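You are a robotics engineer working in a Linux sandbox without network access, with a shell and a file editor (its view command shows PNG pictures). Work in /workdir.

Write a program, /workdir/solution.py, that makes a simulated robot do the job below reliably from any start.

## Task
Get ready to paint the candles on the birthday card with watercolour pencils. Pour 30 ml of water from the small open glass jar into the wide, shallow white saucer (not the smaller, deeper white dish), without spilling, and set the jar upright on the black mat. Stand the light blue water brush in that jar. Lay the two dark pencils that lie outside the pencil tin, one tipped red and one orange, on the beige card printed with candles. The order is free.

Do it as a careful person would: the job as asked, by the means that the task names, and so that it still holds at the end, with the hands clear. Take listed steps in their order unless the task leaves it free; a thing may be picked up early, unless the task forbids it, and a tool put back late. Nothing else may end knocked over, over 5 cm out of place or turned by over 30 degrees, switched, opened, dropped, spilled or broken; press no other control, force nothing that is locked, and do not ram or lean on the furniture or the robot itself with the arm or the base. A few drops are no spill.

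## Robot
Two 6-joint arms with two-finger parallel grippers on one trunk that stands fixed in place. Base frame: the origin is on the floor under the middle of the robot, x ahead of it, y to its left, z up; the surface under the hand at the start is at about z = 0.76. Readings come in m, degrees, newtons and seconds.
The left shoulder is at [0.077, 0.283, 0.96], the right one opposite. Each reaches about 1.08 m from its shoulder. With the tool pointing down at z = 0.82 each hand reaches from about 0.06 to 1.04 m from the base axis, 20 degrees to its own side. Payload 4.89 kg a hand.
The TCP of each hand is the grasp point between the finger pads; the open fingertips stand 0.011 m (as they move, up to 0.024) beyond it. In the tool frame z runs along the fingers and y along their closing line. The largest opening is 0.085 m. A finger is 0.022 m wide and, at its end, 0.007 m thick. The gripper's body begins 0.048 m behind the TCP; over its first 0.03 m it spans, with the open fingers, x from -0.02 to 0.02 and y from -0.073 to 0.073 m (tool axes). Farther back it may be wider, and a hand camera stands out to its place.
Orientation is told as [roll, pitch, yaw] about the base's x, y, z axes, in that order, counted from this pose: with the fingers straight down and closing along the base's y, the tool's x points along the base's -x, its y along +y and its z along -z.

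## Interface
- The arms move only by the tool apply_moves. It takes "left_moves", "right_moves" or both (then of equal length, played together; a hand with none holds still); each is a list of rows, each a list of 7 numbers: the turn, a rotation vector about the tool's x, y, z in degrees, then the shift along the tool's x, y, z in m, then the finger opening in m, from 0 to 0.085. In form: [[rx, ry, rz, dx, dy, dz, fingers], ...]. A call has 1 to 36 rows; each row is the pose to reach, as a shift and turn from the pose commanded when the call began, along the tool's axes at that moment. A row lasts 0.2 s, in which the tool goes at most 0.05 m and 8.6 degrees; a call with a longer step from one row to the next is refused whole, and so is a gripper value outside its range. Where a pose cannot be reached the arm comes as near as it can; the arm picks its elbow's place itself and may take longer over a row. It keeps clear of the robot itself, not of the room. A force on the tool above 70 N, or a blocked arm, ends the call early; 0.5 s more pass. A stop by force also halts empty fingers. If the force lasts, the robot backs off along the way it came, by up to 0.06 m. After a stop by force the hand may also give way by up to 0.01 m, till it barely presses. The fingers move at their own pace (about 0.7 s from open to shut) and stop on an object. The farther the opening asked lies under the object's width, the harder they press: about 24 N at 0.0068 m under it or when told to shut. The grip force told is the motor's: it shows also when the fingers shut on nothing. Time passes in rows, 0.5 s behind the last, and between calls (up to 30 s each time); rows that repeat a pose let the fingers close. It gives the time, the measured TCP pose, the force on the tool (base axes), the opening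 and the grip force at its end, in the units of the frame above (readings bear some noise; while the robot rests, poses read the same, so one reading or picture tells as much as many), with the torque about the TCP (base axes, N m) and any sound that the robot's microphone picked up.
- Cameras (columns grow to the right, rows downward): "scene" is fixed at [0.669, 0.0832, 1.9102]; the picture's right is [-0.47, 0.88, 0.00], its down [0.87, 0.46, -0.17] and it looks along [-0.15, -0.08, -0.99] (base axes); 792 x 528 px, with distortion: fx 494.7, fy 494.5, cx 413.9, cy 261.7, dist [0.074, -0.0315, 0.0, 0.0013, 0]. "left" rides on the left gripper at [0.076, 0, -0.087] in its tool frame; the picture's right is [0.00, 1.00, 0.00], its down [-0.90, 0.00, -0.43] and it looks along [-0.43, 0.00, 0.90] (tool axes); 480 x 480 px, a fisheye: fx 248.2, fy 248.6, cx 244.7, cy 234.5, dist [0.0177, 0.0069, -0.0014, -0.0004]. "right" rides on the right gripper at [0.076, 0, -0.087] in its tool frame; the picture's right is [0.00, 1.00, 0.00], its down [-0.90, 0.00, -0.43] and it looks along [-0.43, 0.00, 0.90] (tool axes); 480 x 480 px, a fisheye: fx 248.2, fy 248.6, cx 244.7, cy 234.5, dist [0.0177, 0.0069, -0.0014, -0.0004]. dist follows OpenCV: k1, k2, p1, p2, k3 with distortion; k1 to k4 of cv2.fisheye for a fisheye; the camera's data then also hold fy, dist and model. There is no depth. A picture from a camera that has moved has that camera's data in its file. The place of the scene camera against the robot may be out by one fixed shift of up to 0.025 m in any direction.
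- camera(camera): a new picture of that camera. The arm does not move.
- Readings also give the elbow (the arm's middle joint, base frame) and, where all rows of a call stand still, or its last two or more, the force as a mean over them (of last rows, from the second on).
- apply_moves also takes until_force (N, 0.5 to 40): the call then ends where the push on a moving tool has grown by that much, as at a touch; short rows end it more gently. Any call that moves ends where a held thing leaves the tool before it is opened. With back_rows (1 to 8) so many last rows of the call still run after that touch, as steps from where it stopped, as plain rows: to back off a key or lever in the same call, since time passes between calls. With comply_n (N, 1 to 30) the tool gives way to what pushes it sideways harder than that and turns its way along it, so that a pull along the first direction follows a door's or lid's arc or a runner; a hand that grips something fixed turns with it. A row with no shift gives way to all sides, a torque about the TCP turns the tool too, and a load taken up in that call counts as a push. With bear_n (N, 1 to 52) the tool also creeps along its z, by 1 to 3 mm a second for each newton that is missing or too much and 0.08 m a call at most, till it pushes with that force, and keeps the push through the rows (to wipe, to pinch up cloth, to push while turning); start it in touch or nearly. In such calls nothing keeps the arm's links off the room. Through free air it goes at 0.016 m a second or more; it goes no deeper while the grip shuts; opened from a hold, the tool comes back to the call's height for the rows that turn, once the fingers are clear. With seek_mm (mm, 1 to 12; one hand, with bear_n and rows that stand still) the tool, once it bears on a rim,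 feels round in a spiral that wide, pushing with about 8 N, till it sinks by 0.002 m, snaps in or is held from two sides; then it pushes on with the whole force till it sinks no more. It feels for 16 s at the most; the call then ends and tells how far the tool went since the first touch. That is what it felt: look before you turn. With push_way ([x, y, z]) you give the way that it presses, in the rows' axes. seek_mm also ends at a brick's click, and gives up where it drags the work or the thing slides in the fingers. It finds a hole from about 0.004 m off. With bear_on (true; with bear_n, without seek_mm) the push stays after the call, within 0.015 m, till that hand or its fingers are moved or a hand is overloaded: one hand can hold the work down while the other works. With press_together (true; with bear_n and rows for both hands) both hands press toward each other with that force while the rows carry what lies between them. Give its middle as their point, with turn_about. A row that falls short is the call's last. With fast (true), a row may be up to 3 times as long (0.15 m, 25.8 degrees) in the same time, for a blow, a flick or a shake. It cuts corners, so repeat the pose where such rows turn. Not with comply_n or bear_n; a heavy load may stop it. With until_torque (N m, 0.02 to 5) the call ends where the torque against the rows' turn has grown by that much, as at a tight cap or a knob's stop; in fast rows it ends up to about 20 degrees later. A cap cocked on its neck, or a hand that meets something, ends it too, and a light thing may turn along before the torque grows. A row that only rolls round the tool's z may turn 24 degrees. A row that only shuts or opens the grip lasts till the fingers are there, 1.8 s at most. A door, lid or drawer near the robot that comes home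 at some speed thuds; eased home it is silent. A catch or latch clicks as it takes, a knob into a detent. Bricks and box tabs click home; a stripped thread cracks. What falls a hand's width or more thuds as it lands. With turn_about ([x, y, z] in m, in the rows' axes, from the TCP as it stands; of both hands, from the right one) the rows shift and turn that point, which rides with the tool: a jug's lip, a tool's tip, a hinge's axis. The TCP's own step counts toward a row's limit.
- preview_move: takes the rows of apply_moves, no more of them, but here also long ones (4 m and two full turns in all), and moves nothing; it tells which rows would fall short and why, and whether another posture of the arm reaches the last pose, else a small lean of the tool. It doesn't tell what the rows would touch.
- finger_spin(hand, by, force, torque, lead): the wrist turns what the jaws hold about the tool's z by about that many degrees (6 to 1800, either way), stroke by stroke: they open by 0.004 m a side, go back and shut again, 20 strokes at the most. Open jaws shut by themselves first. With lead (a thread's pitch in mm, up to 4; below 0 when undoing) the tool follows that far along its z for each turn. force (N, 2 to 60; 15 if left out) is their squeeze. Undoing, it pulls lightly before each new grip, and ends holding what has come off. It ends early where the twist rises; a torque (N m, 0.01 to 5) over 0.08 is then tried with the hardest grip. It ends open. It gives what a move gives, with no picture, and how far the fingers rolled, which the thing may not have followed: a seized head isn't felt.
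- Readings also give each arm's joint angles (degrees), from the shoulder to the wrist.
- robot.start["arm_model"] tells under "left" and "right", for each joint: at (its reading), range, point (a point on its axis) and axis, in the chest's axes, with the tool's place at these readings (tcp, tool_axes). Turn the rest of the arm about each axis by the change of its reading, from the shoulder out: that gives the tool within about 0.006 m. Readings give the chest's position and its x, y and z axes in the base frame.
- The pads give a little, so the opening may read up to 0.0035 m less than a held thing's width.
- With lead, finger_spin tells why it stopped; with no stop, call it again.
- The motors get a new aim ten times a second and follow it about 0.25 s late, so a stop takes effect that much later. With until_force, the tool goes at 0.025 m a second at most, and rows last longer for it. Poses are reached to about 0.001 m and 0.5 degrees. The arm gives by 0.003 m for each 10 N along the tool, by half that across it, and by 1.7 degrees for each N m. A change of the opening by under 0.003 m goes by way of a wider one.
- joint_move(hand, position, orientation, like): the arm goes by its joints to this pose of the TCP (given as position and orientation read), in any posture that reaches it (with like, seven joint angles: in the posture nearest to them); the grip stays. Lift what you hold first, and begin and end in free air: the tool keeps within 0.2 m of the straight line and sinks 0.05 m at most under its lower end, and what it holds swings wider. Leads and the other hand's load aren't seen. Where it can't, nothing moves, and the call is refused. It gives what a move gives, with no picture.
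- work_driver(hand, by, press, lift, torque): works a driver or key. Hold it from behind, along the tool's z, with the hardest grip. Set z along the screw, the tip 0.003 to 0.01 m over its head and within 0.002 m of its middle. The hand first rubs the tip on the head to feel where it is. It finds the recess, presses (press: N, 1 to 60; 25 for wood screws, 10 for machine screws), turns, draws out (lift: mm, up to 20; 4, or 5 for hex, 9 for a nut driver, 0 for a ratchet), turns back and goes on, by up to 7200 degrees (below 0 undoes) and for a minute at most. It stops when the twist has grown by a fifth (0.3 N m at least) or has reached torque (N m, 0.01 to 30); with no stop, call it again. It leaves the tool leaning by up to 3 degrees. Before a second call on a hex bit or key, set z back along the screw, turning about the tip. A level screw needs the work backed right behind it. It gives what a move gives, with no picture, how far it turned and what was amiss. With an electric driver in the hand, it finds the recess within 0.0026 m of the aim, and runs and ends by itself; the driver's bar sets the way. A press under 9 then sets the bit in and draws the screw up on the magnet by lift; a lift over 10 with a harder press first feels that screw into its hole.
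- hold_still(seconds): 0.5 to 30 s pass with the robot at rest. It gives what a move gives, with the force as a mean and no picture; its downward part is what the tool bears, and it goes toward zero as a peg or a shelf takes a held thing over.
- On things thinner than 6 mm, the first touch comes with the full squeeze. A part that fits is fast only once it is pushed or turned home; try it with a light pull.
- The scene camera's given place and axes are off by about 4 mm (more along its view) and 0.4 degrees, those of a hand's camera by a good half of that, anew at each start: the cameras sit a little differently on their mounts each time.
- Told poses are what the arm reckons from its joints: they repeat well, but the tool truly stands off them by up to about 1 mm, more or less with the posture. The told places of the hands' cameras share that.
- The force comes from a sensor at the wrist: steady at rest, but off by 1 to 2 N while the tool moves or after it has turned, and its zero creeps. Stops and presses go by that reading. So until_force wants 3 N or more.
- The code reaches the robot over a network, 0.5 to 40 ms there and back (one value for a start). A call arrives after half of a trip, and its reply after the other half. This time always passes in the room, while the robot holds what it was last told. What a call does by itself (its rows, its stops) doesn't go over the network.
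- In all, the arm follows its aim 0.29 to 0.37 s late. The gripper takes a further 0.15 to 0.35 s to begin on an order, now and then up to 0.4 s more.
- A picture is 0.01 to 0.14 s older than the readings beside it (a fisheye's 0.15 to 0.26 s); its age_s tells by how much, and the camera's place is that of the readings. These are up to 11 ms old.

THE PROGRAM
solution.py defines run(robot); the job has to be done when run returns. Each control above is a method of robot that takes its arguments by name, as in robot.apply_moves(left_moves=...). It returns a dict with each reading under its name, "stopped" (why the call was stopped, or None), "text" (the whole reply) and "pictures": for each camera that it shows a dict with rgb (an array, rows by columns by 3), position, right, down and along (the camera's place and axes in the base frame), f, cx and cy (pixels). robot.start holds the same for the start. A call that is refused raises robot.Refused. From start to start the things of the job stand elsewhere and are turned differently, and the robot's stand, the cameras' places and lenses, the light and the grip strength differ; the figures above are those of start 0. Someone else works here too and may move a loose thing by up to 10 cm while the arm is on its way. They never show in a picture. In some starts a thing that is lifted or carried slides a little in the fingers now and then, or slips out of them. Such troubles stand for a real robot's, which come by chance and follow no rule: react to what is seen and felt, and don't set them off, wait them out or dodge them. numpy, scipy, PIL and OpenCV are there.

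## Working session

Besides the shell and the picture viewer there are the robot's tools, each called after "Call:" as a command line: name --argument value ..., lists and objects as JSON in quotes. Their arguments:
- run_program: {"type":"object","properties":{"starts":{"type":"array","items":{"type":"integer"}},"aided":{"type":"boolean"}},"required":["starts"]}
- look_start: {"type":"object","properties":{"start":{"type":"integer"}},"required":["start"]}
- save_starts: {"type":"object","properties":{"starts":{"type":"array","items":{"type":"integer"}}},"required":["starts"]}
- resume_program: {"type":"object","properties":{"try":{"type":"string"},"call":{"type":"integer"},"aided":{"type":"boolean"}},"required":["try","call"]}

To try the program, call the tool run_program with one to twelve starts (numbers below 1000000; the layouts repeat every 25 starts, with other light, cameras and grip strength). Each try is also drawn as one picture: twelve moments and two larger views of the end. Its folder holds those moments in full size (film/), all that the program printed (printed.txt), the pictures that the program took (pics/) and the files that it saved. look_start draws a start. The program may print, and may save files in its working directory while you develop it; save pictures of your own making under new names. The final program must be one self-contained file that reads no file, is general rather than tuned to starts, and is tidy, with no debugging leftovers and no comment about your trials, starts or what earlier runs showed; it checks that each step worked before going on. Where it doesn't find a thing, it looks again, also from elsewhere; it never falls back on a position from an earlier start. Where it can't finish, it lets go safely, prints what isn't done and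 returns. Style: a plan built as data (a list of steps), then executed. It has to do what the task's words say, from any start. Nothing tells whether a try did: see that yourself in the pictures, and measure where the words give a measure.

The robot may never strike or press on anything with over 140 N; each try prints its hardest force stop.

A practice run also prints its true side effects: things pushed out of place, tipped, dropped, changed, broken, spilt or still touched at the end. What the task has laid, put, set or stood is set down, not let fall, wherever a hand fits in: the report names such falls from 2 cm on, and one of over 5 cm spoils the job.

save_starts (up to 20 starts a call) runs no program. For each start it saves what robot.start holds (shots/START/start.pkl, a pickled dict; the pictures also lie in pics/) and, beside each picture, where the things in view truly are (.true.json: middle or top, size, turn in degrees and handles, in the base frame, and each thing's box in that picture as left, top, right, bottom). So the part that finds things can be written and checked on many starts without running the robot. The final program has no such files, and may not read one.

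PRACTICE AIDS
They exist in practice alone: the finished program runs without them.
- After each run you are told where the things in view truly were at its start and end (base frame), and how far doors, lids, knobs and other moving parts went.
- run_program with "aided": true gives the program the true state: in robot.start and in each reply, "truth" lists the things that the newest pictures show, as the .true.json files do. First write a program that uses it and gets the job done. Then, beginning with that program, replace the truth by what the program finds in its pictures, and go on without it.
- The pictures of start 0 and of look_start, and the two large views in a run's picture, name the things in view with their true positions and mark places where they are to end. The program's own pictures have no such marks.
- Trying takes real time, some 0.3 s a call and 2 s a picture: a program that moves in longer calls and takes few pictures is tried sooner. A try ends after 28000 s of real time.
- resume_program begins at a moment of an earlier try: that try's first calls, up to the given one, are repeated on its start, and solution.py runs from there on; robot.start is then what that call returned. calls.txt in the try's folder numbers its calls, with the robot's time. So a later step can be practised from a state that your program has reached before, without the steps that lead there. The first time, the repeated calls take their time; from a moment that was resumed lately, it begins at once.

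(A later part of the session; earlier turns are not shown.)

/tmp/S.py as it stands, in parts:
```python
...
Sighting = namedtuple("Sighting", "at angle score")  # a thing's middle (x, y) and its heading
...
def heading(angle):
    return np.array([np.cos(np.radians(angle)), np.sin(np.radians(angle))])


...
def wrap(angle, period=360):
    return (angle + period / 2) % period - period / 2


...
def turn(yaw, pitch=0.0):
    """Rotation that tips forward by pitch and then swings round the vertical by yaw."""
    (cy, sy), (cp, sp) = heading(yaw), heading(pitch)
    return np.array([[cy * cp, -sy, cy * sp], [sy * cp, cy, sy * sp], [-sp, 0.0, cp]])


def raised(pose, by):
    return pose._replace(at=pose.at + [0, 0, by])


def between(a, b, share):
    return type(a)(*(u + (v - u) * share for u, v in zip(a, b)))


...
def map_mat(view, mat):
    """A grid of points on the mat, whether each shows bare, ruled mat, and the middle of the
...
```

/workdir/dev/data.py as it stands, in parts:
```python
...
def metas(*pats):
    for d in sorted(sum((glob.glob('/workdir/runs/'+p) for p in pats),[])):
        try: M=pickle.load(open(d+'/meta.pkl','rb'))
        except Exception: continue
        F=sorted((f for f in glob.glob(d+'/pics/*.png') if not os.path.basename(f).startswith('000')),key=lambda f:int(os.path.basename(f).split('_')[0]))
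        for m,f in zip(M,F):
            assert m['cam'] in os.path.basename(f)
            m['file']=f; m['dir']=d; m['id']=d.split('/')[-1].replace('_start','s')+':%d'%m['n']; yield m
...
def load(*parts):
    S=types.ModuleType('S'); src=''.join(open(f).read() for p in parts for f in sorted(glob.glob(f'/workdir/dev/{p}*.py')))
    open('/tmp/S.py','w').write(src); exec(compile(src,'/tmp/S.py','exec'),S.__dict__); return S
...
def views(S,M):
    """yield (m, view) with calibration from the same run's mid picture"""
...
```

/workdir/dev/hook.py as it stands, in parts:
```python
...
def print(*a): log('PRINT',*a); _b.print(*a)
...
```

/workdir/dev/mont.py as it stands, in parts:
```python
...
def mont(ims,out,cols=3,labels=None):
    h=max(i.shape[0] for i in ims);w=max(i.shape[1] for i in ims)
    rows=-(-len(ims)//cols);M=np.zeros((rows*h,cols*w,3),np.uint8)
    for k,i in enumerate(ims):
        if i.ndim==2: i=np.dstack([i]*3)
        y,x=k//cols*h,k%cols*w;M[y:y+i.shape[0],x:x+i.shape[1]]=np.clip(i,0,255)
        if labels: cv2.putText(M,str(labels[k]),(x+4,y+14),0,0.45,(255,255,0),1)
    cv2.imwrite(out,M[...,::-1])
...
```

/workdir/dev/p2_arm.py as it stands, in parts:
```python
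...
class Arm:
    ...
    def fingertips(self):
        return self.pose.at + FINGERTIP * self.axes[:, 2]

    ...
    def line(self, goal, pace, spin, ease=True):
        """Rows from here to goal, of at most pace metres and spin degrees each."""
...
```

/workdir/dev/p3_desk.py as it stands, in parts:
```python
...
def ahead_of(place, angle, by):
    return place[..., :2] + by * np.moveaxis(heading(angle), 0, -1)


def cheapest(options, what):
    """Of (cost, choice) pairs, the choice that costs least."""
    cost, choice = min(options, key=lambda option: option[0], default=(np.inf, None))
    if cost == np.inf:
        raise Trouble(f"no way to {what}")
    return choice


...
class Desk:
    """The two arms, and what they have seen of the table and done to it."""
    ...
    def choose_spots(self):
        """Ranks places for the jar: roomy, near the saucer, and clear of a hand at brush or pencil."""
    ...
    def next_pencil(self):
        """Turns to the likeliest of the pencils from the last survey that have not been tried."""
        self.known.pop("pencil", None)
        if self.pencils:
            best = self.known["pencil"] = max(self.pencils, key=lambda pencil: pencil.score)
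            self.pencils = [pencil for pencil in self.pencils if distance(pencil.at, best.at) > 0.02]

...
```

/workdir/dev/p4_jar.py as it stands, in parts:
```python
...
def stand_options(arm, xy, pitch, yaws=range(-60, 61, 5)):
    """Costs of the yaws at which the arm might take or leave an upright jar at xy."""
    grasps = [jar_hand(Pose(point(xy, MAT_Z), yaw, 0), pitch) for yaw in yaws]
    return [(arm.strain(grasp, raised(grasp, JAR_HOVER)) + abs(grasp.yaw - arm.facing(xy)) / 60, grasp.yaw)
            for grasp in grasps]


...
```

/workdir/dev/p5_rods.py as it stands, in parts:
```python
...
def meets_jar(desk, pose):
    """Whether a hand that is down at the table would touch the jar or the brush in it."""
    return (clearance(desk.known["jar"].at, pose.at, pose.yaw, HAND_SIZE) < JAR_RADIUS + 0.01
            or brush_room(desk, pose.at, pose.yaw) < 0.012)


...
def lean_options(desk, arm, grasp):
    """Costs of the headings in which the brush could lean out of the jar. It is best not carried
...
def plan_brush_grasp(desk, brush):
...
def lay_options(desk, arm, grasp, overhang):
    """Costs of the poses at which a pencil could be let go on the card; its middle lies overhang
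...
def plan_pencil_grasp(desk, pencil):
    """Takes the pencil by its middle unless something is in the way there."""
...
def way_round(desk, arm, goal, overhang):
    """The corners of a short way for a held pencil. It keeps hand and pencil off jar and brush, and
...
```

```bash
cd /workdir/dev; cat p1a_view.py p1b_find.py p1c_jar.py
```

```text
# -------------------------------------------------------------------------------------- pictures

# Logarithms of brightness, red over blue and red over green: their differences do not depend on
# how bright the room is.
Tones = namedtuple("Tones", "light warmth redness seen")


class View:
    """One picture of a hand camera, with the geometry of the camera and the hand."""

    FIELD = 1.05        # radians from the optical axis

    def __init__(self, picture, arm):
        self.lens, self.gap = picture, arm.gap
        self.tcp, self.tool_axes = arm.measured()
        self.axes = np.array([picture["right"], picture["down"], picture["along"]], float).T
        self.calibrate(arm)

    def calibrate(self, arm):
        """Applies what is known of this camera's true place and colour cast."""
        self.eye = self.lens["position"] + self.tool_axes @ arm.camera_offset
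        self.rgb = np.float32(self.lens["rgb"] * arm.white_balance)
        red, green, blue = cv2.split(np.log(self.rgb + 8))
        rays = self.rays()
        clear = (rays @ self.axes[:, 2] > np.cos(self.FIELD)) & ~self.meets_hand(rays)
        self.tones = np.float32(np.dstack([np.log(self.rgb.mean(-1) + 8), red - blue, red - green, clear]))

    def spread(self, angle):
        return angle * np.polyval([*self.lens["dist"][::-1], 1], angle ** 2)

    def rays(self):
        """The direction in which each pixel looks."""
        rows, columns = np.indices(self.rgb.shape[:2])
        x, y = (columns - self.lens["cx"]) / self.lens["f"], (rows - self.lens["cy"]) / self.lens["fy"]
        radius, angles = np.maximum(np.hypot(x, y), 1e-9), np.linspace(0, 1.5, 300)
        angle = np.interp(radius, self.spread(angles), angles)
        return np.dstack([x * np.sin(angle) / radius, y * np.sin(angle) / radius, np.cos(angle)]) @ self.axes.T

    def meets_hand(self, rays):
        eye, rays = (self.eye - self.tcp) @ self.tool_axes, rays @ self.tool_axes
        hidden = np.zeros(rays.shape[:-1], bool)
        for x in (0.014, 0.004, -0.004, -0.012):
            reach = (x - eye[0]) / np.minimum(rays[..., 0], -1e-6)
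            y, z = np.abs(eye[1] + reach * rays[..., 1]) - self.gap / 2, eye[2] + reach * rays[..., 2]
            finger = (z < 0.026 - 1.6 * self.gap ** 2) & (y > -0.003) & ((y < 0.02) | (z < -0.01))
            hidden |= finger | (z < -0.04) | ((z < -0.022) & (y > -0.014))
        return hidden

    def hide(self, points):
        """Marks what lies behind the convex body through these points as unseen."""
        outline = cv2.convexHull(np.int32(np.column_stack(self.pixels(points))))
        self.tones[cv2.fillConvexPoly(np.zeros(self.rgb.shape[:2], np.uint8), outline, 1) > 0, 3] = 0

    def pixels(self, points):
        x, y, z = np.moveaxis(np.float32((points - self.eye) @ self.axes), -1, 0)
        side = np.maximum(np.hypot(x, y), 1e-9)
        scale = np.float32(self.spread(np.minimum(np.arctan2(side, z), 1.5)) / side)
        return (np.float32(self.lens["cx"] + self.lens["f"] * x * scale),
                np.float32(self.lens["cy"] + self.lens["fy"] * y * scale))

    def read(self, image, points):
        """Values of an image of this picture's size at a two-dimensional array of points."""
        return cv2.remap(image, *self.pixels(points), cv2.INTER_LINEAR)

    def sample(self, points):
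        *tones, clear = cv2.split(self.read(self.tones, points))
        return Tones(*tones, clear > 0.99)

    def probe(self, shape, places):
        """Tones of a shape's points (along, across, z), a row for each place (x, y, heading)."""
        x, y, angle = np.atleast_2d(places).T[..., None]
        (cos, sin), (along, across, z) = heading(angle), shape.T
        return self.sample(np.stack(np.broadcast_arrays(
            x + cos * along - sin * across, y + sin * along + cos * across, z), axis=-1))


def grid(*axes):
    """Every combination of the values along the axes, one a row."""
    return np.stack(np.meshgrid(*axes, indexing="ij"), axis=-1).reshape(-1, len(axes)).astype(float)


def rings(profile, angles):
    """Points at these angles on level circles, given as (radius, z), circle by circle."""
    radius, z = np.array(profile, float).T[..., None]
    cos, sin = heading(angles)
    return np.stack(np.broadcast_arrays(radius * cos, radius * sin, z), axis=-1).reshape(-1, 3)


def ramp(value, low, high):
    return np.clip((value - low) / (high - low), 0.0, 1.0)


def share(values, seen, least=0.6):
    """Mean of what is seen of each row; it fades where less than the least part is seen."""
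    return (values * seen).mean(-1) / np.maximum(seen.mean(-1), least)


def refine(score, guess, steps, rounds=4):
    """Climbs from guess to a maximum of score in ever finer steps. Returns its place and height."""
    best, moves = np.array(guess, float), grid(*([0, -step, step] if step else [0] for step in steps))
    for _ in range(10 * rounds):
        scores = score(best + moves)
        best += moves[np.argmax(scores)]
        if np.argmax(scores) == 0:
            moves, rounds = moves / 2, rounds - 1
            if not rounds:
                break
    return best, float(scores.max())


def search(score, places, steps, count=3, spacing=0.03):
    """Sightings at the best few of the places, kept apart and refined, the best first."""
    if not len(places):
        return []
    scores = np.concatenate([score(part) for part in np.array_split(places, len(places) // 1500 + 1)])
    found = []
    while len(found) < count and scores.max() > -np.inf:
        guess = places[np.argmax(scores)]
        scores[np.linalg.norm(places[:, :2] - guess[:2], axis=1) < spacing] = -np.inf
        best, height = refine(score, guess, steps)
        found.append(Sighting(best[:2], wrap(best[2]), height))
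    return sorted(found, key=lambda sighting: -sighting.score)


def around(xy, reach):
    return [(middle - reach, middle + reach) for middle in xy[:2]]


def spots(area, cell, *more):
    return grid(*(np.arange(low, high, cell) for low, high in area), *more)


def camera_shift(views):
    """How far a hand camera sits from its told place (tool axes), by the outline of its fingers."""
    half, margin, parts = views[0].gap / 2, 0.0015, np.linspace(0.1, 0.9, 10)[:, None]
    corners = np.array([[0.011, half + 0.006, 0.011], [0.011, half, 0.011],
                        [-0.011, half, 0.011], [-0.011, half, -0.0265]])
    outline = np.vstack([a + parts * (b - a) for a, b in zip(corners, corners[1:])])
    outward = np.repeat([[0, 0, margin], [0, 0, margin], [-margin, 0, 0]], len(parts), axis=0)

    def contrast(shifts):
        total = 0.0
        for view, finger, side in product(views, ([1, 1, 1], [1, -1, 1]), (1, -1)):
            points = (outline + side * outward) * finger - shifts[:, None]
            total += side * np.exp(view.sample(view.tcp + points @ view.tool_axes.T).light).mean(1)
        return total

    shifts = grid(*[np.arange(-0.01, 0.0101, 0.001)] * 3)
    return refine(contrast, shifts[np.argmax(contrast(shifts))], [0.0005] * 3, rounds=2)[0]


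def colour_gains(view):
    """Gains that make the brightest patch on the table, the white paper, neutral."""
    x, y = np.mgrid[0.5:1.05:0.004, -0.3:0.4:0.004]
    table = view.sample(np.dstack([x, y, np.full_like(x, MAT_Z)]))
    level = cv2.erode((table.light - np.abs(table.warmth)) * table.seen, np.ones((9, 9)))
    paper = level >= np.percentile(level, 99)
    gains = np.exp([0.0, np.median(table.redness[paper]), np.median(table.warmth[paper])])
    return gains / gains.mean()


# --------------------------------------------------------------------------------------- finders
# Each takes a view and an area ((x from, to), (y from, to)) and returns sightings, the best first.

def outline_score(view, outline, margins, measure, least):
    """Scores places by how the tones just inside outline(0) differ from those just outside."""
    inner, outer = (np.vstack([outline(side * margin) for margin in margins]) for side in (-1, 1))

    def score(places):
        thing, ground = view.probe(inner, places), view.probe(outer, places)
        return share(measure(thing, ground), thing.seen & ground.seen, least)
    return score


def rectangle(size, z, margin):
    parts, (length, width) = np.linspace(-0.45, 0.45, 8), size
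    return np.vstack([grid(parts * length, [-width / 2 - margin, width / 2 + margin], [z]),
                      grid([-length / 2 - margin, length / 2 + margin], parts * width, [z])])


def find_outline(view, outline, measure, places, cell, spin, floor, least=0.6):
    rough = search(outline_score(view, outline, [cell], measure, least), places, [cell / 2, cell / 2, spin])
    fine = search(outline_score(view, outline, [cell, cell / 2, 0.0015], measure, least),
                  np.array([[*s.at, s.angle] for s in rough]), [cell / 2, cell / 2, spin])
    return [s._replace(angle=wrap(s.angle, 180)) for s in fine if s.score > floor]


def find_mat(view, area):
    def dark_on_wood(mat, wood):
        return ramp(wood.warmth - mat.warmth, 0.05, 0.2) * ramp(wood.light - mat.light, 0.1, 0.5)

    return find_outline(view, partial(rectangle, MAT_SIZE, MAT_Z), dark_on_wood,
                        spots(area, 0.02, np.arange(-24, 25, 4)), 0.02, 2, floor=0.55)


def find_card(view, area, least=0.6):
    def beige_on_mat(card, mat):
        beige = ramp(card.warmth - card.redness, 0.04, 0.08) * ramp(card.redness, 0.16, 0.11)
        return beige * ramp(card.light - mat.light, 0.1, 0.4)

    return find_outline(view, partial(rectangle, CARD_SIZE, CARD_Z), beige_on_mat,
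                        spots(area, 0.015, np.arange(0, 180, 9)), 0.012, 3, 0.65, least)


def find_saucer(view, area, least=0.6):
    """Told from the smaller dish by the size of its white rim."""
    def rim(margin):
        return rings([(SAUCER_RADIUS + margin, TABLE_Z + SAUCER_HEIGHT)], np.arange(0, 360, 7.5))

    def white_on_table(china, table):
        bluer = (china.light - china.warmth) - (table.light - table.warmth)
        return ramp(bluer, 0.1, 0.35) * ramp(np.abs(china.warmth - china.redness), 0.2, 0.14)

    return find_outline(view, rim, white_on_table, spots(area, 0.005, [0]), 0.005, 0, 0.7, least)


def map_mat(view, mat):
    """A grid of points on the mat, whether each shows bare, ruled mat, and the middle of the
    pencil tin, which is the largest dark patch without the ruling."""
    length, width = MAT_SIZE
    x, y = np.mgrid[-length / 2:length / 2:MAT_CELL, -width / 2:width / 2:MAT_CELL]
    points = np.dstack([x, y, 0 * x]) @ turn(mat.angle).T + point(mat.at, MAT_Z)
    tones = view.sample(points)
    ground = ndimage.gaussian_filter(ndimage.grey_opening(tones.light, 4), 1)
    lines = tones.light - ndimage.gaussian_filter(tones.light, 3)
    ruling = np.minimum(*(np.abs(ndimage.gaussian_filter(lines * np.exp(2j * np.pi * w / MAT_RULING), 9))
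                          for w in (x, y)))
    margin = (np.abs(x) > length / 2 - 0.035) | (np.abs(y) > width / 2 - 0.035)
    ruled = (ruling > 0.25 * np.percentile(ruling, 85)) | margin
    dark = (ground < np.percentile(ground, 95) - 0.6) & tones.seen
    grey = np.abs(ndimage.gaussian_filter(tones.warmth, 1.5)) < 0.25
    tin = points.reshape(-1, 3)[np.argmax(ndimage.distance_transform_edt(dark & ~ruled))]
    return points[..., :2], ruled & dark & grey, Sighting(tin[:2], 0.0, 1.0)


def rod_score(view, stretches, flank):
    """Scores rods (x, y, heading, z, slope) by stretches of (points along it, measure, weight).
    A measure compares the tones on the rod's middle line with those at one side of it."""
    def score(rods):
        x, y, angle, z, slope = rods.T[..., None]
        (cos, sin), (run, rise), total = heading(angle), heading(slope), 1.0
        for along, measure, weight in stretches:
            middle, left, right = (
                view.sample(np.dstack([x + cos * run * along - sin * side, y + sin * run * along + cos * side,
                                       z + rise * along])) for side in (0, flank, -flank))
            values = np.minimum(measure(middle, left), measure(middle, right))
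            total = total * (1 - weight + weight * share(values, middle.seen & left.seen & right.seen))
        return total
    return score


def marks(view, area, z, radius, measure, floor):
    """The places where measure(tones) stands out most from its surroundings."""
    x, y = np.meshgrid(*(np.arange(low - 0.09, high + 0.09, 0.002) for low, high in area), indexing="ij")
    tones = view.sample(np.dstack([x, y, np.full_like(x, z)]))
    size = 2 * round(radius / 0.002) + 1
    height = ndimage.white_tophat(ndimage.gaussian_filter(measure(tones), size / 8), 2 * size) * tones.seen
    top = (height == ndimage.maximum_filter(height, size)) & (height > floor)
    return np.column_stack([x[top], y[top]])[np.argsort(-height[top])[:60]]


def swung_about(pivots, along, step, z):
    """Level rods at all headings whose point at along lies on one of the pivots."""
    index, offset, angle, z, slope = grid(range(len(pivots)), along, np.arange(0, 360, step), [z], [0]).T
    return np.column_stack([pivots[index.astype(int)] - (offset * heading(angle)).T, angle, z, slope])


def distinct(sightings, area, floor):
    """The good sightings within the area, the best first, each thing once."""
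    kept = []
    for new in sorted(sightings, key=lambda sighting: -sighting.score):
        inside = all(low <= value <= high for value, (low, high) in zip(new.at, area))
        if inside and new.score > floor and all(distance(new.at, old.at) > 0.015 for old in kept):
            kept.append(new)
    return kept


def lies_in_tin(view, pencil):
    """Whether a row of dark pencils with vivid caps lies alongside this one."""
    place, sides = [*pencil.at, pencil.angle], np.arange(-28, 29) * 0.002
    caps = view.probe(grid([0.079], sides, [CARD_Z + 0.002]), place)
    bodies = view.probe(grid(np.linspace(-0.06, 0.06, 13), sides, [CARD_Z + 0.002]), place)
    light = bodies.light.reshape(13, -1).mean(0)
    pencils = ((caps.redness > 0.3) | (caps.warmth < -0.25) | ~caps.seen)[0] & (light < light[28] + 0.4)
    return max(pencils[sides > 0.007].mean(), pencils[sides < -0.007].mean()) > 0.3


def find_pencils(view, area):
    """Lone dark pencils with a red or orange cap; the heading points to the cap."""
    def darker(pencil, ground):
        contrast = ndimage.uniform_filter1d(ground.light - pencil.light, 4)     # evens out the mat's ruling
        return np.tanh(np.maximum(contrast, 0) / 0.3) * ramp(pencil.redness, 0.3, 0.2)

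    def redder(cap, ground):
        return np.tanh(np.maximum(cap.redness - np.maximum(ground.redness, 0.1), 0) / 0.2)

    def bare(cone, _):
        return ramp(cone.warmth, 0.1, 0.3)

    z = TABLE_Z + 0.005
    stretches = [(np.linspace(-0.066, 0.066, 43), darker, 1.0), (np.linspace(0.076, 0.082, 3), redder, 0.9),
                 (np.linspace(-0.077, -0.073, 2), bare, 0.4)]
    caps = marks(view, area, z, 0.006, lambda tones: tones.redness, 0.1)
    found = search(rod_score(view, stretches, 0.009), swung_about(caps, [0.079], 2, z),
                   [0.002, 0.002, 1.5, 0, 0], count=6, spacing=0.015)
    return [pencil for pencil in distinct(found, area, floor=0.35) if not lies_in_tin(view, pencil)]


def brush_score(view, origin):
    """Scores rods whose given point lies origin from the butt: a blue barrel, then a white ferrule."""
    def bluer(barrel, ground):
        return np.tanh(np.maximum(np.minimum(ground.warmth, 0) - barrel.warmth, 0) / 0.25)

    def white(ferrule, ground):
        return ramp(np.abs(ferrule.warmth), 0.3, 0.15) * np.tanh(np.abs(ferrule.light - ground.light) / 0.3)

    return rod_score(view, [(np.linspace(0.003, 0.1, 17) - origin, bluer, 1.0),
                            (np.linspace(0.105, 0.13, 7) - origin, white, 0.35)], 0.014)


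def find_brush(view, area):
    """The brush lying flat; the heading points from the butt to the bristles."""
    z = MAT_Z + BRUSH_WIDTH / 2
    blues = marks(view, area, z, 0.01, lambda tones: -np.minimum(tones.warmth, 0), 0.12)
    found = search(brush_score(view, BRUSH_LENGTH / 2), swung_about(blues, np.arange(-0.065, 0.02, 0.01), 6, z),
                   [0.004, 0.004, 3, 0, 0], count=4, spacing=0.01)
    return distinct(found, area, floor=0.8)


def find_standing_brush(view, jar):
    """(x, y) of the bristles if the brush leans out of the jar with its butt on the floor, else None."""
    angle, aside, back, slope = grid(np.arange(0, 360, 3), [-0.008, -0.004, 0, 0.004, 0.008], [0.022, 0.027, 0.032],
                                     [37, 40, 43, 46]).T
    butts = jar.at + (aside * heading(angle + 90) - back * heading(angle)).T
    scores = brush_score(view, 0.0)(np.column_stack([butts, angle, MAT_Z + 0.0125 + 0 * back, slope]))
    best = np.argmax(scores)
    tip = butts[best] + BRUSH_LENGTH * heading(slope[best])[0] * heading(angle[best])
    return tip if scores[best] > 0.45 else None


JAR_RINGS = [*product((0.0305, 0.0335, 0.0365), (0.051, 0.047, 0.043, 0.039, 0.035)), (0.0365, 0.031)]


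def ring_score(view, profile, step, evenness):
    """Scores places by how closely the picture's edges run along these circles round them."""
    light = cv2.GaussianBlur(view.tones[..., 0], (0, 0), 0.7)
    gx, gy = cv2.Scharr(light, -1, 1, 0) / 32, cv2.Scharr(light, -1, 0, 1) / 32
    xx, yy, xy = (cv2.GaussianBlur(part, (0, 0), 0.8) for part in (gx * gx, gy * gy, gx * gy))
    edges = np.dstack([yy - xx, -2 * xy]) * (view.tones[..., 3] / (xx + yy + 0.02 ** 2))[..., None]
    shape = rings(profile, np.arange(0, 360, step)).reshape(len(profile), -1, 3) + [0, 0, MAT_Z]

    def score(places):
        u, v = view.pixels(shape + (places * [1, 1, 0])[:, None, None])
        du, dv = (np.roll(w, -1, axis=-1) - np.roll(w, 1, axis=-1) for w in (u, v))
        u, v, du, dv = (w.reshape(len(places), -1) for w in (u, v, du, dv))
        cos, sin = cv2.split(cv2.remap(edges, u, v, cv2.INTER_LINEAR))
        ways = np.exp(2j * np.arctan2(dv, du))
        ways -= ways.mean(-1, keepdims=True)        # so that parallel stripes score nothing
        sectors = (cos * ways.real + sin * ways.imag).reshape(len(places), len(profile), 12, -1).mean((1, 3))
        return sectors.mean(-1) - evenness * sectors.std(-1)
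    return score


def glassiness(view, at):
    """From 0 to 1: whether the neck of a jar there is colourless and full of fine glints."""
    light, patch = cv2.GaussianBlur(view.tones[..., 0], (0, 0), 0.6), np.ones((5, 5), np.uint8)
    glints = cv2.morphologyEx(light, cv2.MORPH_CLOSE, patch) - cv2.morphologyEx(light, cv2.MORPH_OPEN, patch)
    neck = rings(JAR_RINGS, np.arange(0, 360, 5))[None] + point(at, MAT_Z)
    return (ramp(np.median(view.read(glints, neck)), 0.03, 0.07)
            * ramp(np.median(view.sample(neck).warmth), 0.32, 0.22))


def find_jar(view, area):
    """The clear jar shows as many edges that all run round one upright axis."""
    rough, fine = ring_score(view, JAR_RINGS[::3], 10, 1.0), ring_score(view, JAR_RINGS, 3, 0.0)
    found = []
    for jar in search(rough, spots(area, 0.005, [0]), [0.002, 0.002, 0], count=5):
        at = search(fine, spots(around(jar.at, 0.006), 0.001, [0]), [0.0005, 0.0005, 0], count=1)[0].at
        found.append(Sighting(at, 0.0, jar.score * glassiness(view, at)))
    return distinct(found, area, floor=0.25)


# The arcs that show on the jar from close by: radius and height in mm, from what angle to what angle
# on either side of the point nearest to the camera, and how bright (dark, if negative).
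JAR_ARCS = [(31.8, 4.5, 0, 25, 2), (34.0, 4.7, 0, 22, -1), (33.0, 4.7, 30, 48, 1),              # foot
            (36.0, 9.5, 60, 75, 1), (36.5, 21.5, 62, 78, 1),                                    # wall
            (37.0, 31.3, 58, 80, 1), (37.5, 32.3, 0, 55, 1), (36.0, 32.5, 72, 88, 1),           # shoulder
            (35.7, 38.5, 0, 35, -1), (34.6, 39.8, 0, 55, 1), (36.0, 42.5, 55, 72, 1),           # neck
            (36.5, 44.8, 0, 45, 2), (36.0, 45.8, 0, 45, -2), (35.5, 46.6, 0, 45, 1),            # near rim
            (36.8, 44.8, 58, 80, 1), (34.0, 45.5, 58, 75, -1), (36.0, 48.0, 65, 85, 1),         # its sides
            (30.0, 43.6, 120, 180, -2), (33.0, 45.5, 115, 180, 1), (32.5, 39.7, 130, 180, 1)]   # far rim
NEAR_RIM = np.array([-0.036, 0, 0.046])


def jar_in_hand(view, guess, may_swing):
    """The Seat of the held jar, sought first near the guess, and how well the picture matches it."""
    light = np.ascontiguousarray(view.tones[..., 0])
    lines = np.tanh((cv2.GaussianBlur(light, (0, 0), 0.8) - cv2.GaussianBlur(light, (0, 0), 2.5)) / 0.06)
    shape = np.vstack([rings([(radius, z)], 180 + np.outer([1, -1], np.linspace(start, end, 9)[1::2]).ravel())
                       for radius, z, start, end, _ in JAR_ARCS]) / 1000 - NEAR_RIM
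    weights = np.repeat([arc[-1] for arc in JAR_ARCS], 8)
    hand = view.tool_axes @ TOOL_DOWN
    eye = (view.eye - view.tcp) @ hand

    def placed(fits):
        """A fit is the near rim's distance and dip from the camera, its y, a pitch and a roll."""
        far, dip, y, pitch, roll = fits.T
        ahead, below = far * heading(dip)
        axes = Rotation.from_euler("YX", np.column_stack([-pitch, roll]), degrees=True).as_matrix()
        return np.column_stack([eye[0] + ahead, y, eye[2] - below]), axes

    def feet(fits):
        rims, axes = placed(fits)
        return Rotation.from_euler("Y", fits[:, 3:4], degrees=True).apply(rims - axes @ NEAR_RIM)

    def score(fits, some=slice(None)):
        rims, axes = placed(fits)
        points = (view.tcp + rims @ hand.T)[:, None] + shape[some] @ (hand @ axes).transpose(0, 2, 1)
        return view.read(lines, points) @ weights[some] / np.abs(weights[some]).sum()

    def best_of(fits, count):
        scores = np.concatenate([score(part, slice(0, None, 3)) for part in np.array_split(fits, 30)])
        steps = [0.001, 0.15, 0.0005, float(may_swing), 1]
        return max((refine(score, start, steps, 3) for start in fits[np.argsort(-scores)[:count]]),
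                   key=lambda found: found[1])

    def pitches(reach, step):
        return guess.pitch + (np.arange(-reach, reach + 1, step) if may_swing else np.zeros(1))

    x, y, z = turn(0, -guess.pitch) @ (guess.foot + NEAR_RIM) - eye
    fit, match = best_of(grid(np.hypot(x, z) + np.arange(-3, 4) * 0.0015, bearing([x, -z]) + np.arange(-9, 10) * 0.3,
                              y + eye[1] + np.arange(-2, 3) * 0.001, pitches(2, 1), [guess.roll]), 4)
    if match < 0.6:
        fits = grid(np.arange(0.05, 0.12, 0.002), np.arange(28, 68, 0.35), [0], pitches(14, 2), [guess.roll])
        between_fingers = np.all(np.abs(feet(fits) - [0, 0, -0.042]) < 0.025, axis=1)
        far_fit, far_match = best_of(fits[between_fingers], 25)
        if far_match > max(match + 0.03, 0.49):
            fit, match = far_fit, far_match
    return Seat(feet(fit[None])[0], fit[3], fit[4]), match


def saucer_past_jar(view, jar, area):
    """Finds the saucer by what the held, upright jar leaves in sight of its rim."""
    view.hide(rings([(0.031, 0), (0.038, 0.008), (0.039, JAR_HEIGHT + 0.002)], np.arange(0, 360, 10)) + jar.at)
    return distinct(find_saucer(view, area, least=0.3), area, floor=0.78)


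def pool_radius(view, saucer):
    """The radius of the bluish pool in the saucer; 0 if there is none."""
    circle = rings([(1, 0)], np.arange(0, 360, 3))

    def score(pools):
        middles = np.column_stack([pools[:, :2], np.full(len(pools), TABLE_Z + 0.0115)])[:, None]
        water, china = (view.sample(middles + circle * (pools[:, 2, None, None] + side)) for side in (-0.001, 0.001))
        return np.tanh((china.warmth + china.redness - water.warmth - water.redness) / 0.15).mean(-1)

    pools = spots(around(saucer.at, 0.003), 0.001, np.arange(0.03, 0.05, 0.001))
    pool, match = refine(score, pools[np.argmax(score(pools))], [0.0005] * 3)
    return pool[2] if match > 0.25 else 0.0
```

```bash
cd /workdir/dev; cat ev.py data.py stub.py lg.py show.py ed.py t.py
```

```text
import sys,time; sys.path.insert(0,'/workdir/dev')
from data import *; from mont import mont
S=load('p0','p1')
def rep(F,t,per=360):
    c=np.array(t.get('centre',t.get('top'))[:2])
    if not F: return 'none'
    f=F[0]; e=(f.at-c)*1000
    o=[g.score for g in F if S.distance(g.at,c)>0.03]
    return '%4.0f %4.0f %4.0f s%.2f/%.2f'%(*e,S.wrap(f.angle-t.get('yaw',0),per),f.score,max(o+[0]))
import pickle,glob,cv2,numpy as np,os
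def metas(*pats):
    for d in sorted(sum((glob.glob('/workdir/runs/'+p) for p in pats),[])):
        try: M=pickle.load(open(d+'/meta.pkl','rb'))
        except Exception: continue
        F=sorted((f for f in glob.glob(d+'/pics/*.png') if not os.path.basename(f).startswith('000')),key=lambda f:int(os.path.basename(f).split('_')[0]))
        for m,f in zip(M,F):
            assert m['cam'] in os.path.basename(f)
            m['file']=f; m['dir']=d; m['id']=d.split('/')[-1].replace('_start','s')+':%d'%m['n']; yield m
def rgb(m): return np.ascontiguousarray(cv2.imread(m['file'])[...,::-1])
def pic(m): return dict(m['pic'],rgb=rgb(m))
import json,types,sys
from scipy.spatial.transform import Rotation
def shots():
    for i in range(20):
        d=pickle.load(open(f'/workdir/shots/{i}/start.pkl','rb')); T={}
        for c in ('scene','left','right'):
            for t in json.load(open(f'/workdir/shots/{i}/pics/000_{c}.true.json'))['things']:
                if t['name']!='craft mat' or 'top' in t: T.setdefault(t['name'],t)
        for c in ('left','right','scene'):
            yield dict(id=f'shot{i}{c[0]}',cam=c,tag='shot' if c!='scene' else 'scene',truth=T,file=f'/workdir/shots/{i}/pics/000_{c}.png',dir=f'shot{i}',n=0,
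                reading={k:v for k,v in d.items() if k.startswith(c+'_')},pic={k:v for k,v in d['pictures'][c].items() if k!='rgb'})
def load(*parts):
    S=types.ModuleType('S'); src=''.join(open(f).read() for p in parts for f in sorted(glob.glob(f'/workdir/dev/{p}*.py')))
    open('/tmp/S.py','w').write(src); exec(compile(src,'/tmp/S.py','exec'),S.__dict__); return S
class FakeArm:
    def __init__(s,m,wb=(1,1,1),off=np.zeros(3)):
        s.side=c=m['cam']; s.reading=r=m['reading']; s.gap=r[c+'_finger_gap']; s.white_balance=np.float32(wb); s.camera_offset=off
    def measured(s):
        return np.array(s.reading[s.side+'_position']),Rotation.from_euler('xyz',s.reading[s.side+'_orientation'],degrees=True).as_matrix()@np.diag([-1.,1,-1])

_CAL={}
def views(S,M):
    """yield (m, view) with calibration from the same run's mid picture"""
    M=list(M)
    for m in M:
        if m['cam']=='scene': continue
        k=(m['dir'],m['cam'])
        if k not in _CAL:
            if m['tag']=='shot':
                v=S.View(pic(m),FakeArm(m)); g=S.colour_gains(v); _CAL[k]=(g if abs(np.log(g[0]/g[2]))<0.16 else np.ones(3),np.zeros(3))
            else:
                ref=[r for r in metas(os.path.basename(m['dir'])) if r['cam']==m['cam']]; ref=ref[1:3] if os.path.basename(m['dir'])<'009' else ref[0:2]
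                v=[S.View(pic(r),FakeArm(r)) for r in ref]; _CAL[k]=(S.colour_gains(v[0]),S.camera_shift(v))
        yield m,S.View(pic(m),FakeArm(m,*_CAL[k]))
def old(d):
    for f in sorted(glob.glob(f'/workdir/runs/{d}/*.pkl')):
        r=pickle.load(open(f,'rb'))
        if 'right' not in r['pictures']: continue
        p=r['pictures']['right']; C=np.array([p['right'],p['down'],p['along']]).T; a=np.radians(25.45)
        Q=C@np.array([[0,1,0],[-np.cos(a),0,-np.sin(a)],[-np.sin(a),0,np.cos(a)]]); tcp=np.array(p['position'])-Q@[0.076,0,-0.0863]
        m=dict(cam='right',id=d+f[-16:],tag=os.path.basename(f).split('_')[1].split('.')[0],truth={t['name']:t for t in r['truth']},
               reading=dict(right_position=tcp,right_finger_gap=0.073,right_orientation=Rotation.from_matrix(Q@np.diag([-1.,1,-1])).as_euler('xyz',degrees=True)))
        yield m,p


def water_in_jar(view,jar): return 70.0
def saucer_past_jar(view,pose,saucer): return Sighting(np.array(TRUTH['mixing saucer']['centre'][:2]),0,1)
class JarWatch:
    def __init__(s,view,pose,foot): s.foot,s.pitch=foot,pose.pitch
    def update(s,view):
        Q=view.tool_axes; y,p=bearing(Q[:,1])-90,bearing([-Q[2,2],Q[2,0]]); T=TRUTH['water jar']
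        if p-s.pitch>8 and abs(T['tilt']-(p-s.pitch))>1.2: s.pitch=p-T['tilt']
        f=(np.array(T['centre'])-view.tcp)@turn(y,p-s.pitch)-[0,0,0.026]; f[1]=0
        if distance(f,s.foot)>0.002: s.foot=f
        return s.foot,s.pitch
import sys,re,glob
for d in sorted(sum((glob.glob('/workdir/runs/'+p) for p in sys.argv[1:]),[])):
    print('==',d.split('/')[-1]); last=None
    for l in open(d+'/log.txt'):
        l=l.rstrip(); m=re.search(r'hold \S+ \[(.*)\] tilt (\d+) hand (\S+)',l)
        if m:
            v=[float(x) for x in m[1].split()]+[abs(float(m[2])-abs(float(m[3])))]
            if last is None or 'take_jar' in l or max(abs(a-b) for a,b in zip(v,last))>1.6: print(l); last=v
            continue
        m=re.search(r'sight (\w+).* s(\S+) err (\d+)',l)
        if m:
            last=None
            if int(m[3])<(8 if m[1]=='mat' else 4) and float(m[2])>{'jar':0.38,'mat':0.65}.get(m[1],0.83): continue
        print(re.sub(r'the force on the tool changed by.*line, .*?\[','touch [',l)[:170])
import sys; sys.path.insert(0,'/workdir/dev')
from data import *; from mont import mont
M=[]
for a in sys.argv[1:]:
    if '_' in a: A=list(metas(a))
    else: M+=[m for m in A if str(m['n'])==a or m['tag']==a]
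mont([rgb(m) for m in M],'/workdir/v/m.png',3 if len(M)!=4 and len(M)!=2 else 2,[m['id']+' '+str(m['tag']) for m in M])
def sub(f,*pairs):
    s=open('/workdir/dev/'+f).read()
    for a,b in pairs:
        assert a in s,(f,a); s=s.replace(a,b)
    open('/workdir/dev/'+f,'w').write(s)
def cut(f,a,b,new):
    s=open('/workdir/dev/'+f).read(); i=s.index(a); j=s.index(b,i) if b else len(s)
    open('/workdir/dev/'+f,'w').write(s[:i]+new+s[j:])
from ev import *
for m,v in views(S,(m for m in metas('011*','017*','022*') if 'brush_is_in_jar' in m['stack'][:4] and 'survey' not in m['stack'])):
    T=m['truth']; c=np.array(T['water jar']['centre'][:2]); J=S.find_jar(v,S.around(c,0.02))
    if not J: print(m['id'],'no jar'); continue
    jar=J[0]; b=np.array(T['water brush']['centre'])
    angle, aside, back, slope = S.grid(np.arange(0, 360, 3), [-0.008, -0.004, 0, 0.004, 0.008], [0.022, 0.027, 0.032],[37, 40, 43, 46]).T
    butts = jar.at + (aside * S.heading(angle + 90) - back * S.heading(angle)).T
    sc = S.brush_score(v, 0.0)(np.column_stack([butts, angle, S.MAT_Z + 0.0125 + 0 * back, slope])); k=sc.argmax()
    if b[2]>0.8 or sc[k]>0.3: print(m['id'],'IN' if b[2]>0.8 else 'out','%.2f'%sc[k],angle[k],round(S.bearing(b[:2]-c)),'jar %.2f'%jar.score)
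for d in sorted(glob.glob('/workdir/runs/022*')+glob.glob('/workdir/runs/017*')):
    for m,v in views(S,list(metas(os.path.basename(d)))[:1]):
        mat=S.Sighting(np.array(m['truth']['craft mat']['top'][:2]),0,1); print((S.map_mat(v,mat)[2].at-mat.at).round(2),end=' ')
```

```bash
cd /workdir/dev; cat > t_way.py <<'E'
import sys,time; sys.path.insert(0,'/workdir/dev')
from data import *; from mont import mont
S=load('p0','p1','p2','p3','p4','p5','p6')
ims=[];labs=[];seen=set()
for d in sorted(glob.glob('/workdir/runs/022*')+glob.glob('/workdir/runs/017*')+glob.glob('/workdir/runs/011*')+glob.glob('/workdir/runs/010*')):
    n=int(d.split('start')[1])%25
    if n in seen: continue
    seen.add(n)
    st=pickle.load(open(f'/workdir/shots/{n}/start.pkl','rb'))
    robot=types.SimpleNamespace(start=st); desk=S.Desk(robot)
    M=list(metas(os.path.basename(d))); T=M[5]['truth']
    def sg(k): t=T[k]; return S.Sighting(np.array((t.get('centre') or t['top'])[:2]),t.get('yaw',0),1)
    for a,b in dict(mat='craft mat',card='birthday card',saucer='mixing saucer',jar='water jar',brush='water brush').items(): desk.known[a]=sg(b)
    desk.known['mat']=desk.known['mat']._replace(angle=0); desk.known['card']=desk.known['card']._replace(angle=S.wrap(desk.known['card'].angle,180))
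    P=[sg('scarlet pencil'),sg('orange pencil')]; desk.pencils=list(P); desk.next_pencil()
    m,v=next(views(S,M[:1]))
    desk.mat_points,desk.bare,desk.known['tin']=S.map_mat(v,desk.known['mat'])
    t=time.time(); desk.choose_spots(); t1=time.time()-t
    arm=desk.arms[1]
    ok=[s for s in desk.spots if min(S.stand_options(arm,s,-25))[0]<np.inf]
    desk.known['jar']=S.Sighting(ok[0],0,1)
    t=time.time(); arm,g=S.plan_brush_grasp(desk,desk.known['brush']); t2=time.time()-t
    lean=S.cheapest(S.lean_options(desk,arm,g),'')
    print(n,'card %.0f'%desk.known['card'].angle,'spots',len(desk.spots),len(ok),(ok[0]-desk.known['mat'].at).round(3),arm.side,'yaw %.0f lean %.0f'%(g.yaw,lean),'meets',S.meets_jar(desk,g),'%.2f %.2f'%(t1,t2),end=' | ')
    desk.brush_tip=S.ahead_of(ok[0],lean,0.092)
    im=np.full((480,480,3),255,np.uint8); px=lambda p:(int(240-(p[1]-0.1)*420),int(480-(p[0]-0.1)*420))
    def rect(s,size,c): cv2.polylines(im,[np.array([px(s.at+(S.turn(s.angle)@[a*size[0]/2,b*size[1]/2,0])[:2]) for a,b in((1,1),(1,-1),(-1,-1),(-1,1))])],True,c)
    rect(desk.known['mat'],S.MAT_SIZE,(0,0,0)); rect(desk.known['card'],S.CARD_SIZE,(200,150,0))
    cv2.circle(im,px(ok[0]),16,(0,0,255)); cv2.circle(im,px(desk.known['saucer'].at),23,(0,0,0)); cv2.circle(im,px(desk.known['tin'].at),40,(99,99,99)); cv2.line(im,px(ok[0]),px(desk.brush_tip),(0,200,255),3)
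    for p in P:
        t=time.time(); arm,g=S.plan_pencil_grasp(desk,p); t1=time.time()-t
        arm.pose=S.raised(g,S.PENCIL_LIFT); arm.axes=S.turn(g.yaw,g.pitch)@S.TOOL_DOWN
        oh=(p.at-arm.fingertips[:2])@S.heading(g.yaw)
        goal=S.cheapest(S.lay_options(desk,arm,arm.pose,oh),'')
        t=time.time(); W=S.way_round(desk,arm,goal,oh); t2=time.time()-t
        print(arm.side,'p%.0f oh%.2f y%.0f>%.0f'%(g.pitch,oh,g.yaw,goal.yaw),'%.2f %.2f'%(t1,t2),end=' | ')
        for a,b in zip([arm.pose]+W,W):
            for s in np.linspace(0,1,4):
                q=S.between(a,b,s); cv2.line(im,px(S.ahead_of(q.at,q.yaw,oh-.086)),px(S.ahead_of(q.at,q.yaw,oh+.086)),(255,0,0) if p is P[0] else (0,160,0))
        desk.laid.append(S.Sighting(S.ahead_of(goal.at,goal.yaw,oh),goal.yaw,1))
    print(); ims.append(im); labs.append(str(n))
mont(ims[:12],'/workdir/v/m.png',4,labs)
E
python t_way.py
```

```text
9 card 0 spots 29 15 [-0.162  0.067] left yaw -88 lean -103 meets False 0.02 0.04 | left p0 oh0.00 y83>0 0.13 0.35 | left p0 oh0.00 y-5>0 0.10 0.37 | 
1 card 0 spots 30 4 [-0.162  0.073] left yaw -84 lean -98 meets False 0.02 0.03 | left p0 oh0.00 y-76>0 0.16 0.38 | left p0 oh0.00 y-38>0 0.10 0.44 | 
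10 card 0 spots 19 6 [-0.162  0.061] left yaw -96 lean -94 meets False 0.01 0.04 | left p0 oh0.00 y-17>0 0.13 0.33 | left p0 oh0.00 y11>0 0.08 0.33 | 
16 card 0 spots 16 5 [-0.162  0.061] left yaw -95 lean -108 meets False 0.01 0.02 | left p-15 oh0.06 y-95>0 0.02 0.32 | left p-15 oh0.00 y-95>0 0.08 0.47 | 
17 card 0 spots 28 14 [-0.162  0.073] left yaw -81 lean -102 meets False 0.01 0.02 | left p0 oh0.00 y-76>0 0.12 0.30 | left p0 oh0.00 y-74>0 0.08 0.34 | 
2 card 0 spots 25 6 [-0.162  0.073] left yaw -86 lean -107 meets False 0.01 0.02 | left p0 oh0.00 y85>0 0.12 0.29 | left p0 oh0.00 y52>0 0.06 0.34 | 
4 card 0 spots 39 14 [-0.162  0.067] left yaw -86 lean -98 meets False 0.03 0.04 | left p0 oh0.00 y-34>0 0.17 0.38 | left p0 oh0.00 y-87>0 0.11 0.46 | 
11 card 0 spots 39 19 [-0.162  0.067] left yaw -88 lean -103 meets False 0.04 0.03 | left p0 oh0.00 y-72>0 0.10 0.40 | left p0 oh0.00 y-1>0 0.08 0.31 | 
12 card 0 spots 10 6 [-0.162  0.073] left yaw -82 lean -108 meets False 0.01 0.02 | left p0 oh0.00 y16>0 0.07 0.28 | left p0 oh0.00 y82>0 0.08 0.33 | 
13 card 0 spots 20 6 [-0.162  0.067] left yaw -91 lean -97 meets False 0.01 0.02 | left p0 oh0.00 y-7>0 0.09 0.27 | left p-15 oh0.00 y-108>0 0.07 0.34 | 
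14 card 0 spots 27 13 [-0.162  0.073] left yaw -82 lean -108 meets False 0.02 0.03 | left p0 oh0.00 y-8>0 0.09 0.34 | left p0 oh0.00 y-38>0 0.07 0.41 | 
18 card 0 spots 23 5 [-0.162  0.073] left yaw -83 lean -103 meets False 0.01 0.02 | left p0 oh0.00 y78>0 0.10 0.31 | left p0 oh0.00 y37>0 0.07 0.41 | 
19 card 0 spots 46 31 [-0.162  0.073] left yaw -82 lean -99 meets False 0.05 0.03 | right p0 oh0.00 y78>0 0.10 0.34 | left p0 oh0.00 y-21>0 0.06 0.30 | 
3 card 0 spots 25 8 [-0.162  0.067] left yaw -87 lean -98 meets False 0.01 0.02 | left p0 oh0.00 y20>0 0.10 0.28 | left p0 oh0.00 y-7>0 0.06 0.33 | 
6 card 0 spots 33 14 [-0.162  0.067] left yaw -85 lean -98 meets False 0.02 0.03 | left p0 oh0.00 y-63>0 0.19 0.42 | left p0 oh0.00 y-100>0 0.12 0.47 | 
0 card 0 spots 32 11 [-0.162  0.067] left yaw -91 lean -98 meets False 0.02 0.04 | left p0 oh0.00 y-60>0 0.20 0.39 | left p0 oh0.00 y-86>0 0.13 0.44 | 
5 card 0 spots 49 27 [-0.162  0.061] left yaw -96 lean -94 meets False 0.05 0.04 | left p0 oh0.00 y-22>0 0.13 0.42 | left p0 oh0.00 y8>0 0.08 0.39 | 
7 card 0 spots 40 26 [-0.162  0.061] left yaw -95 lean -103 meets False 0.03 0.03 | left p0 oh0.00 y-21>0 0.12 0.35 | left p0 oh0.00 y-76>0 0.11 0.41 | 
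15 card 0 spots 10 5 [-0.162  0.067] left yaw -88 lean -97 meets False 0.01 0.03 | left p0 oh0.00 y70>0 0.12 0.41 | left p0 oh0.00 y-97>0 0.11 0.45 | 
```

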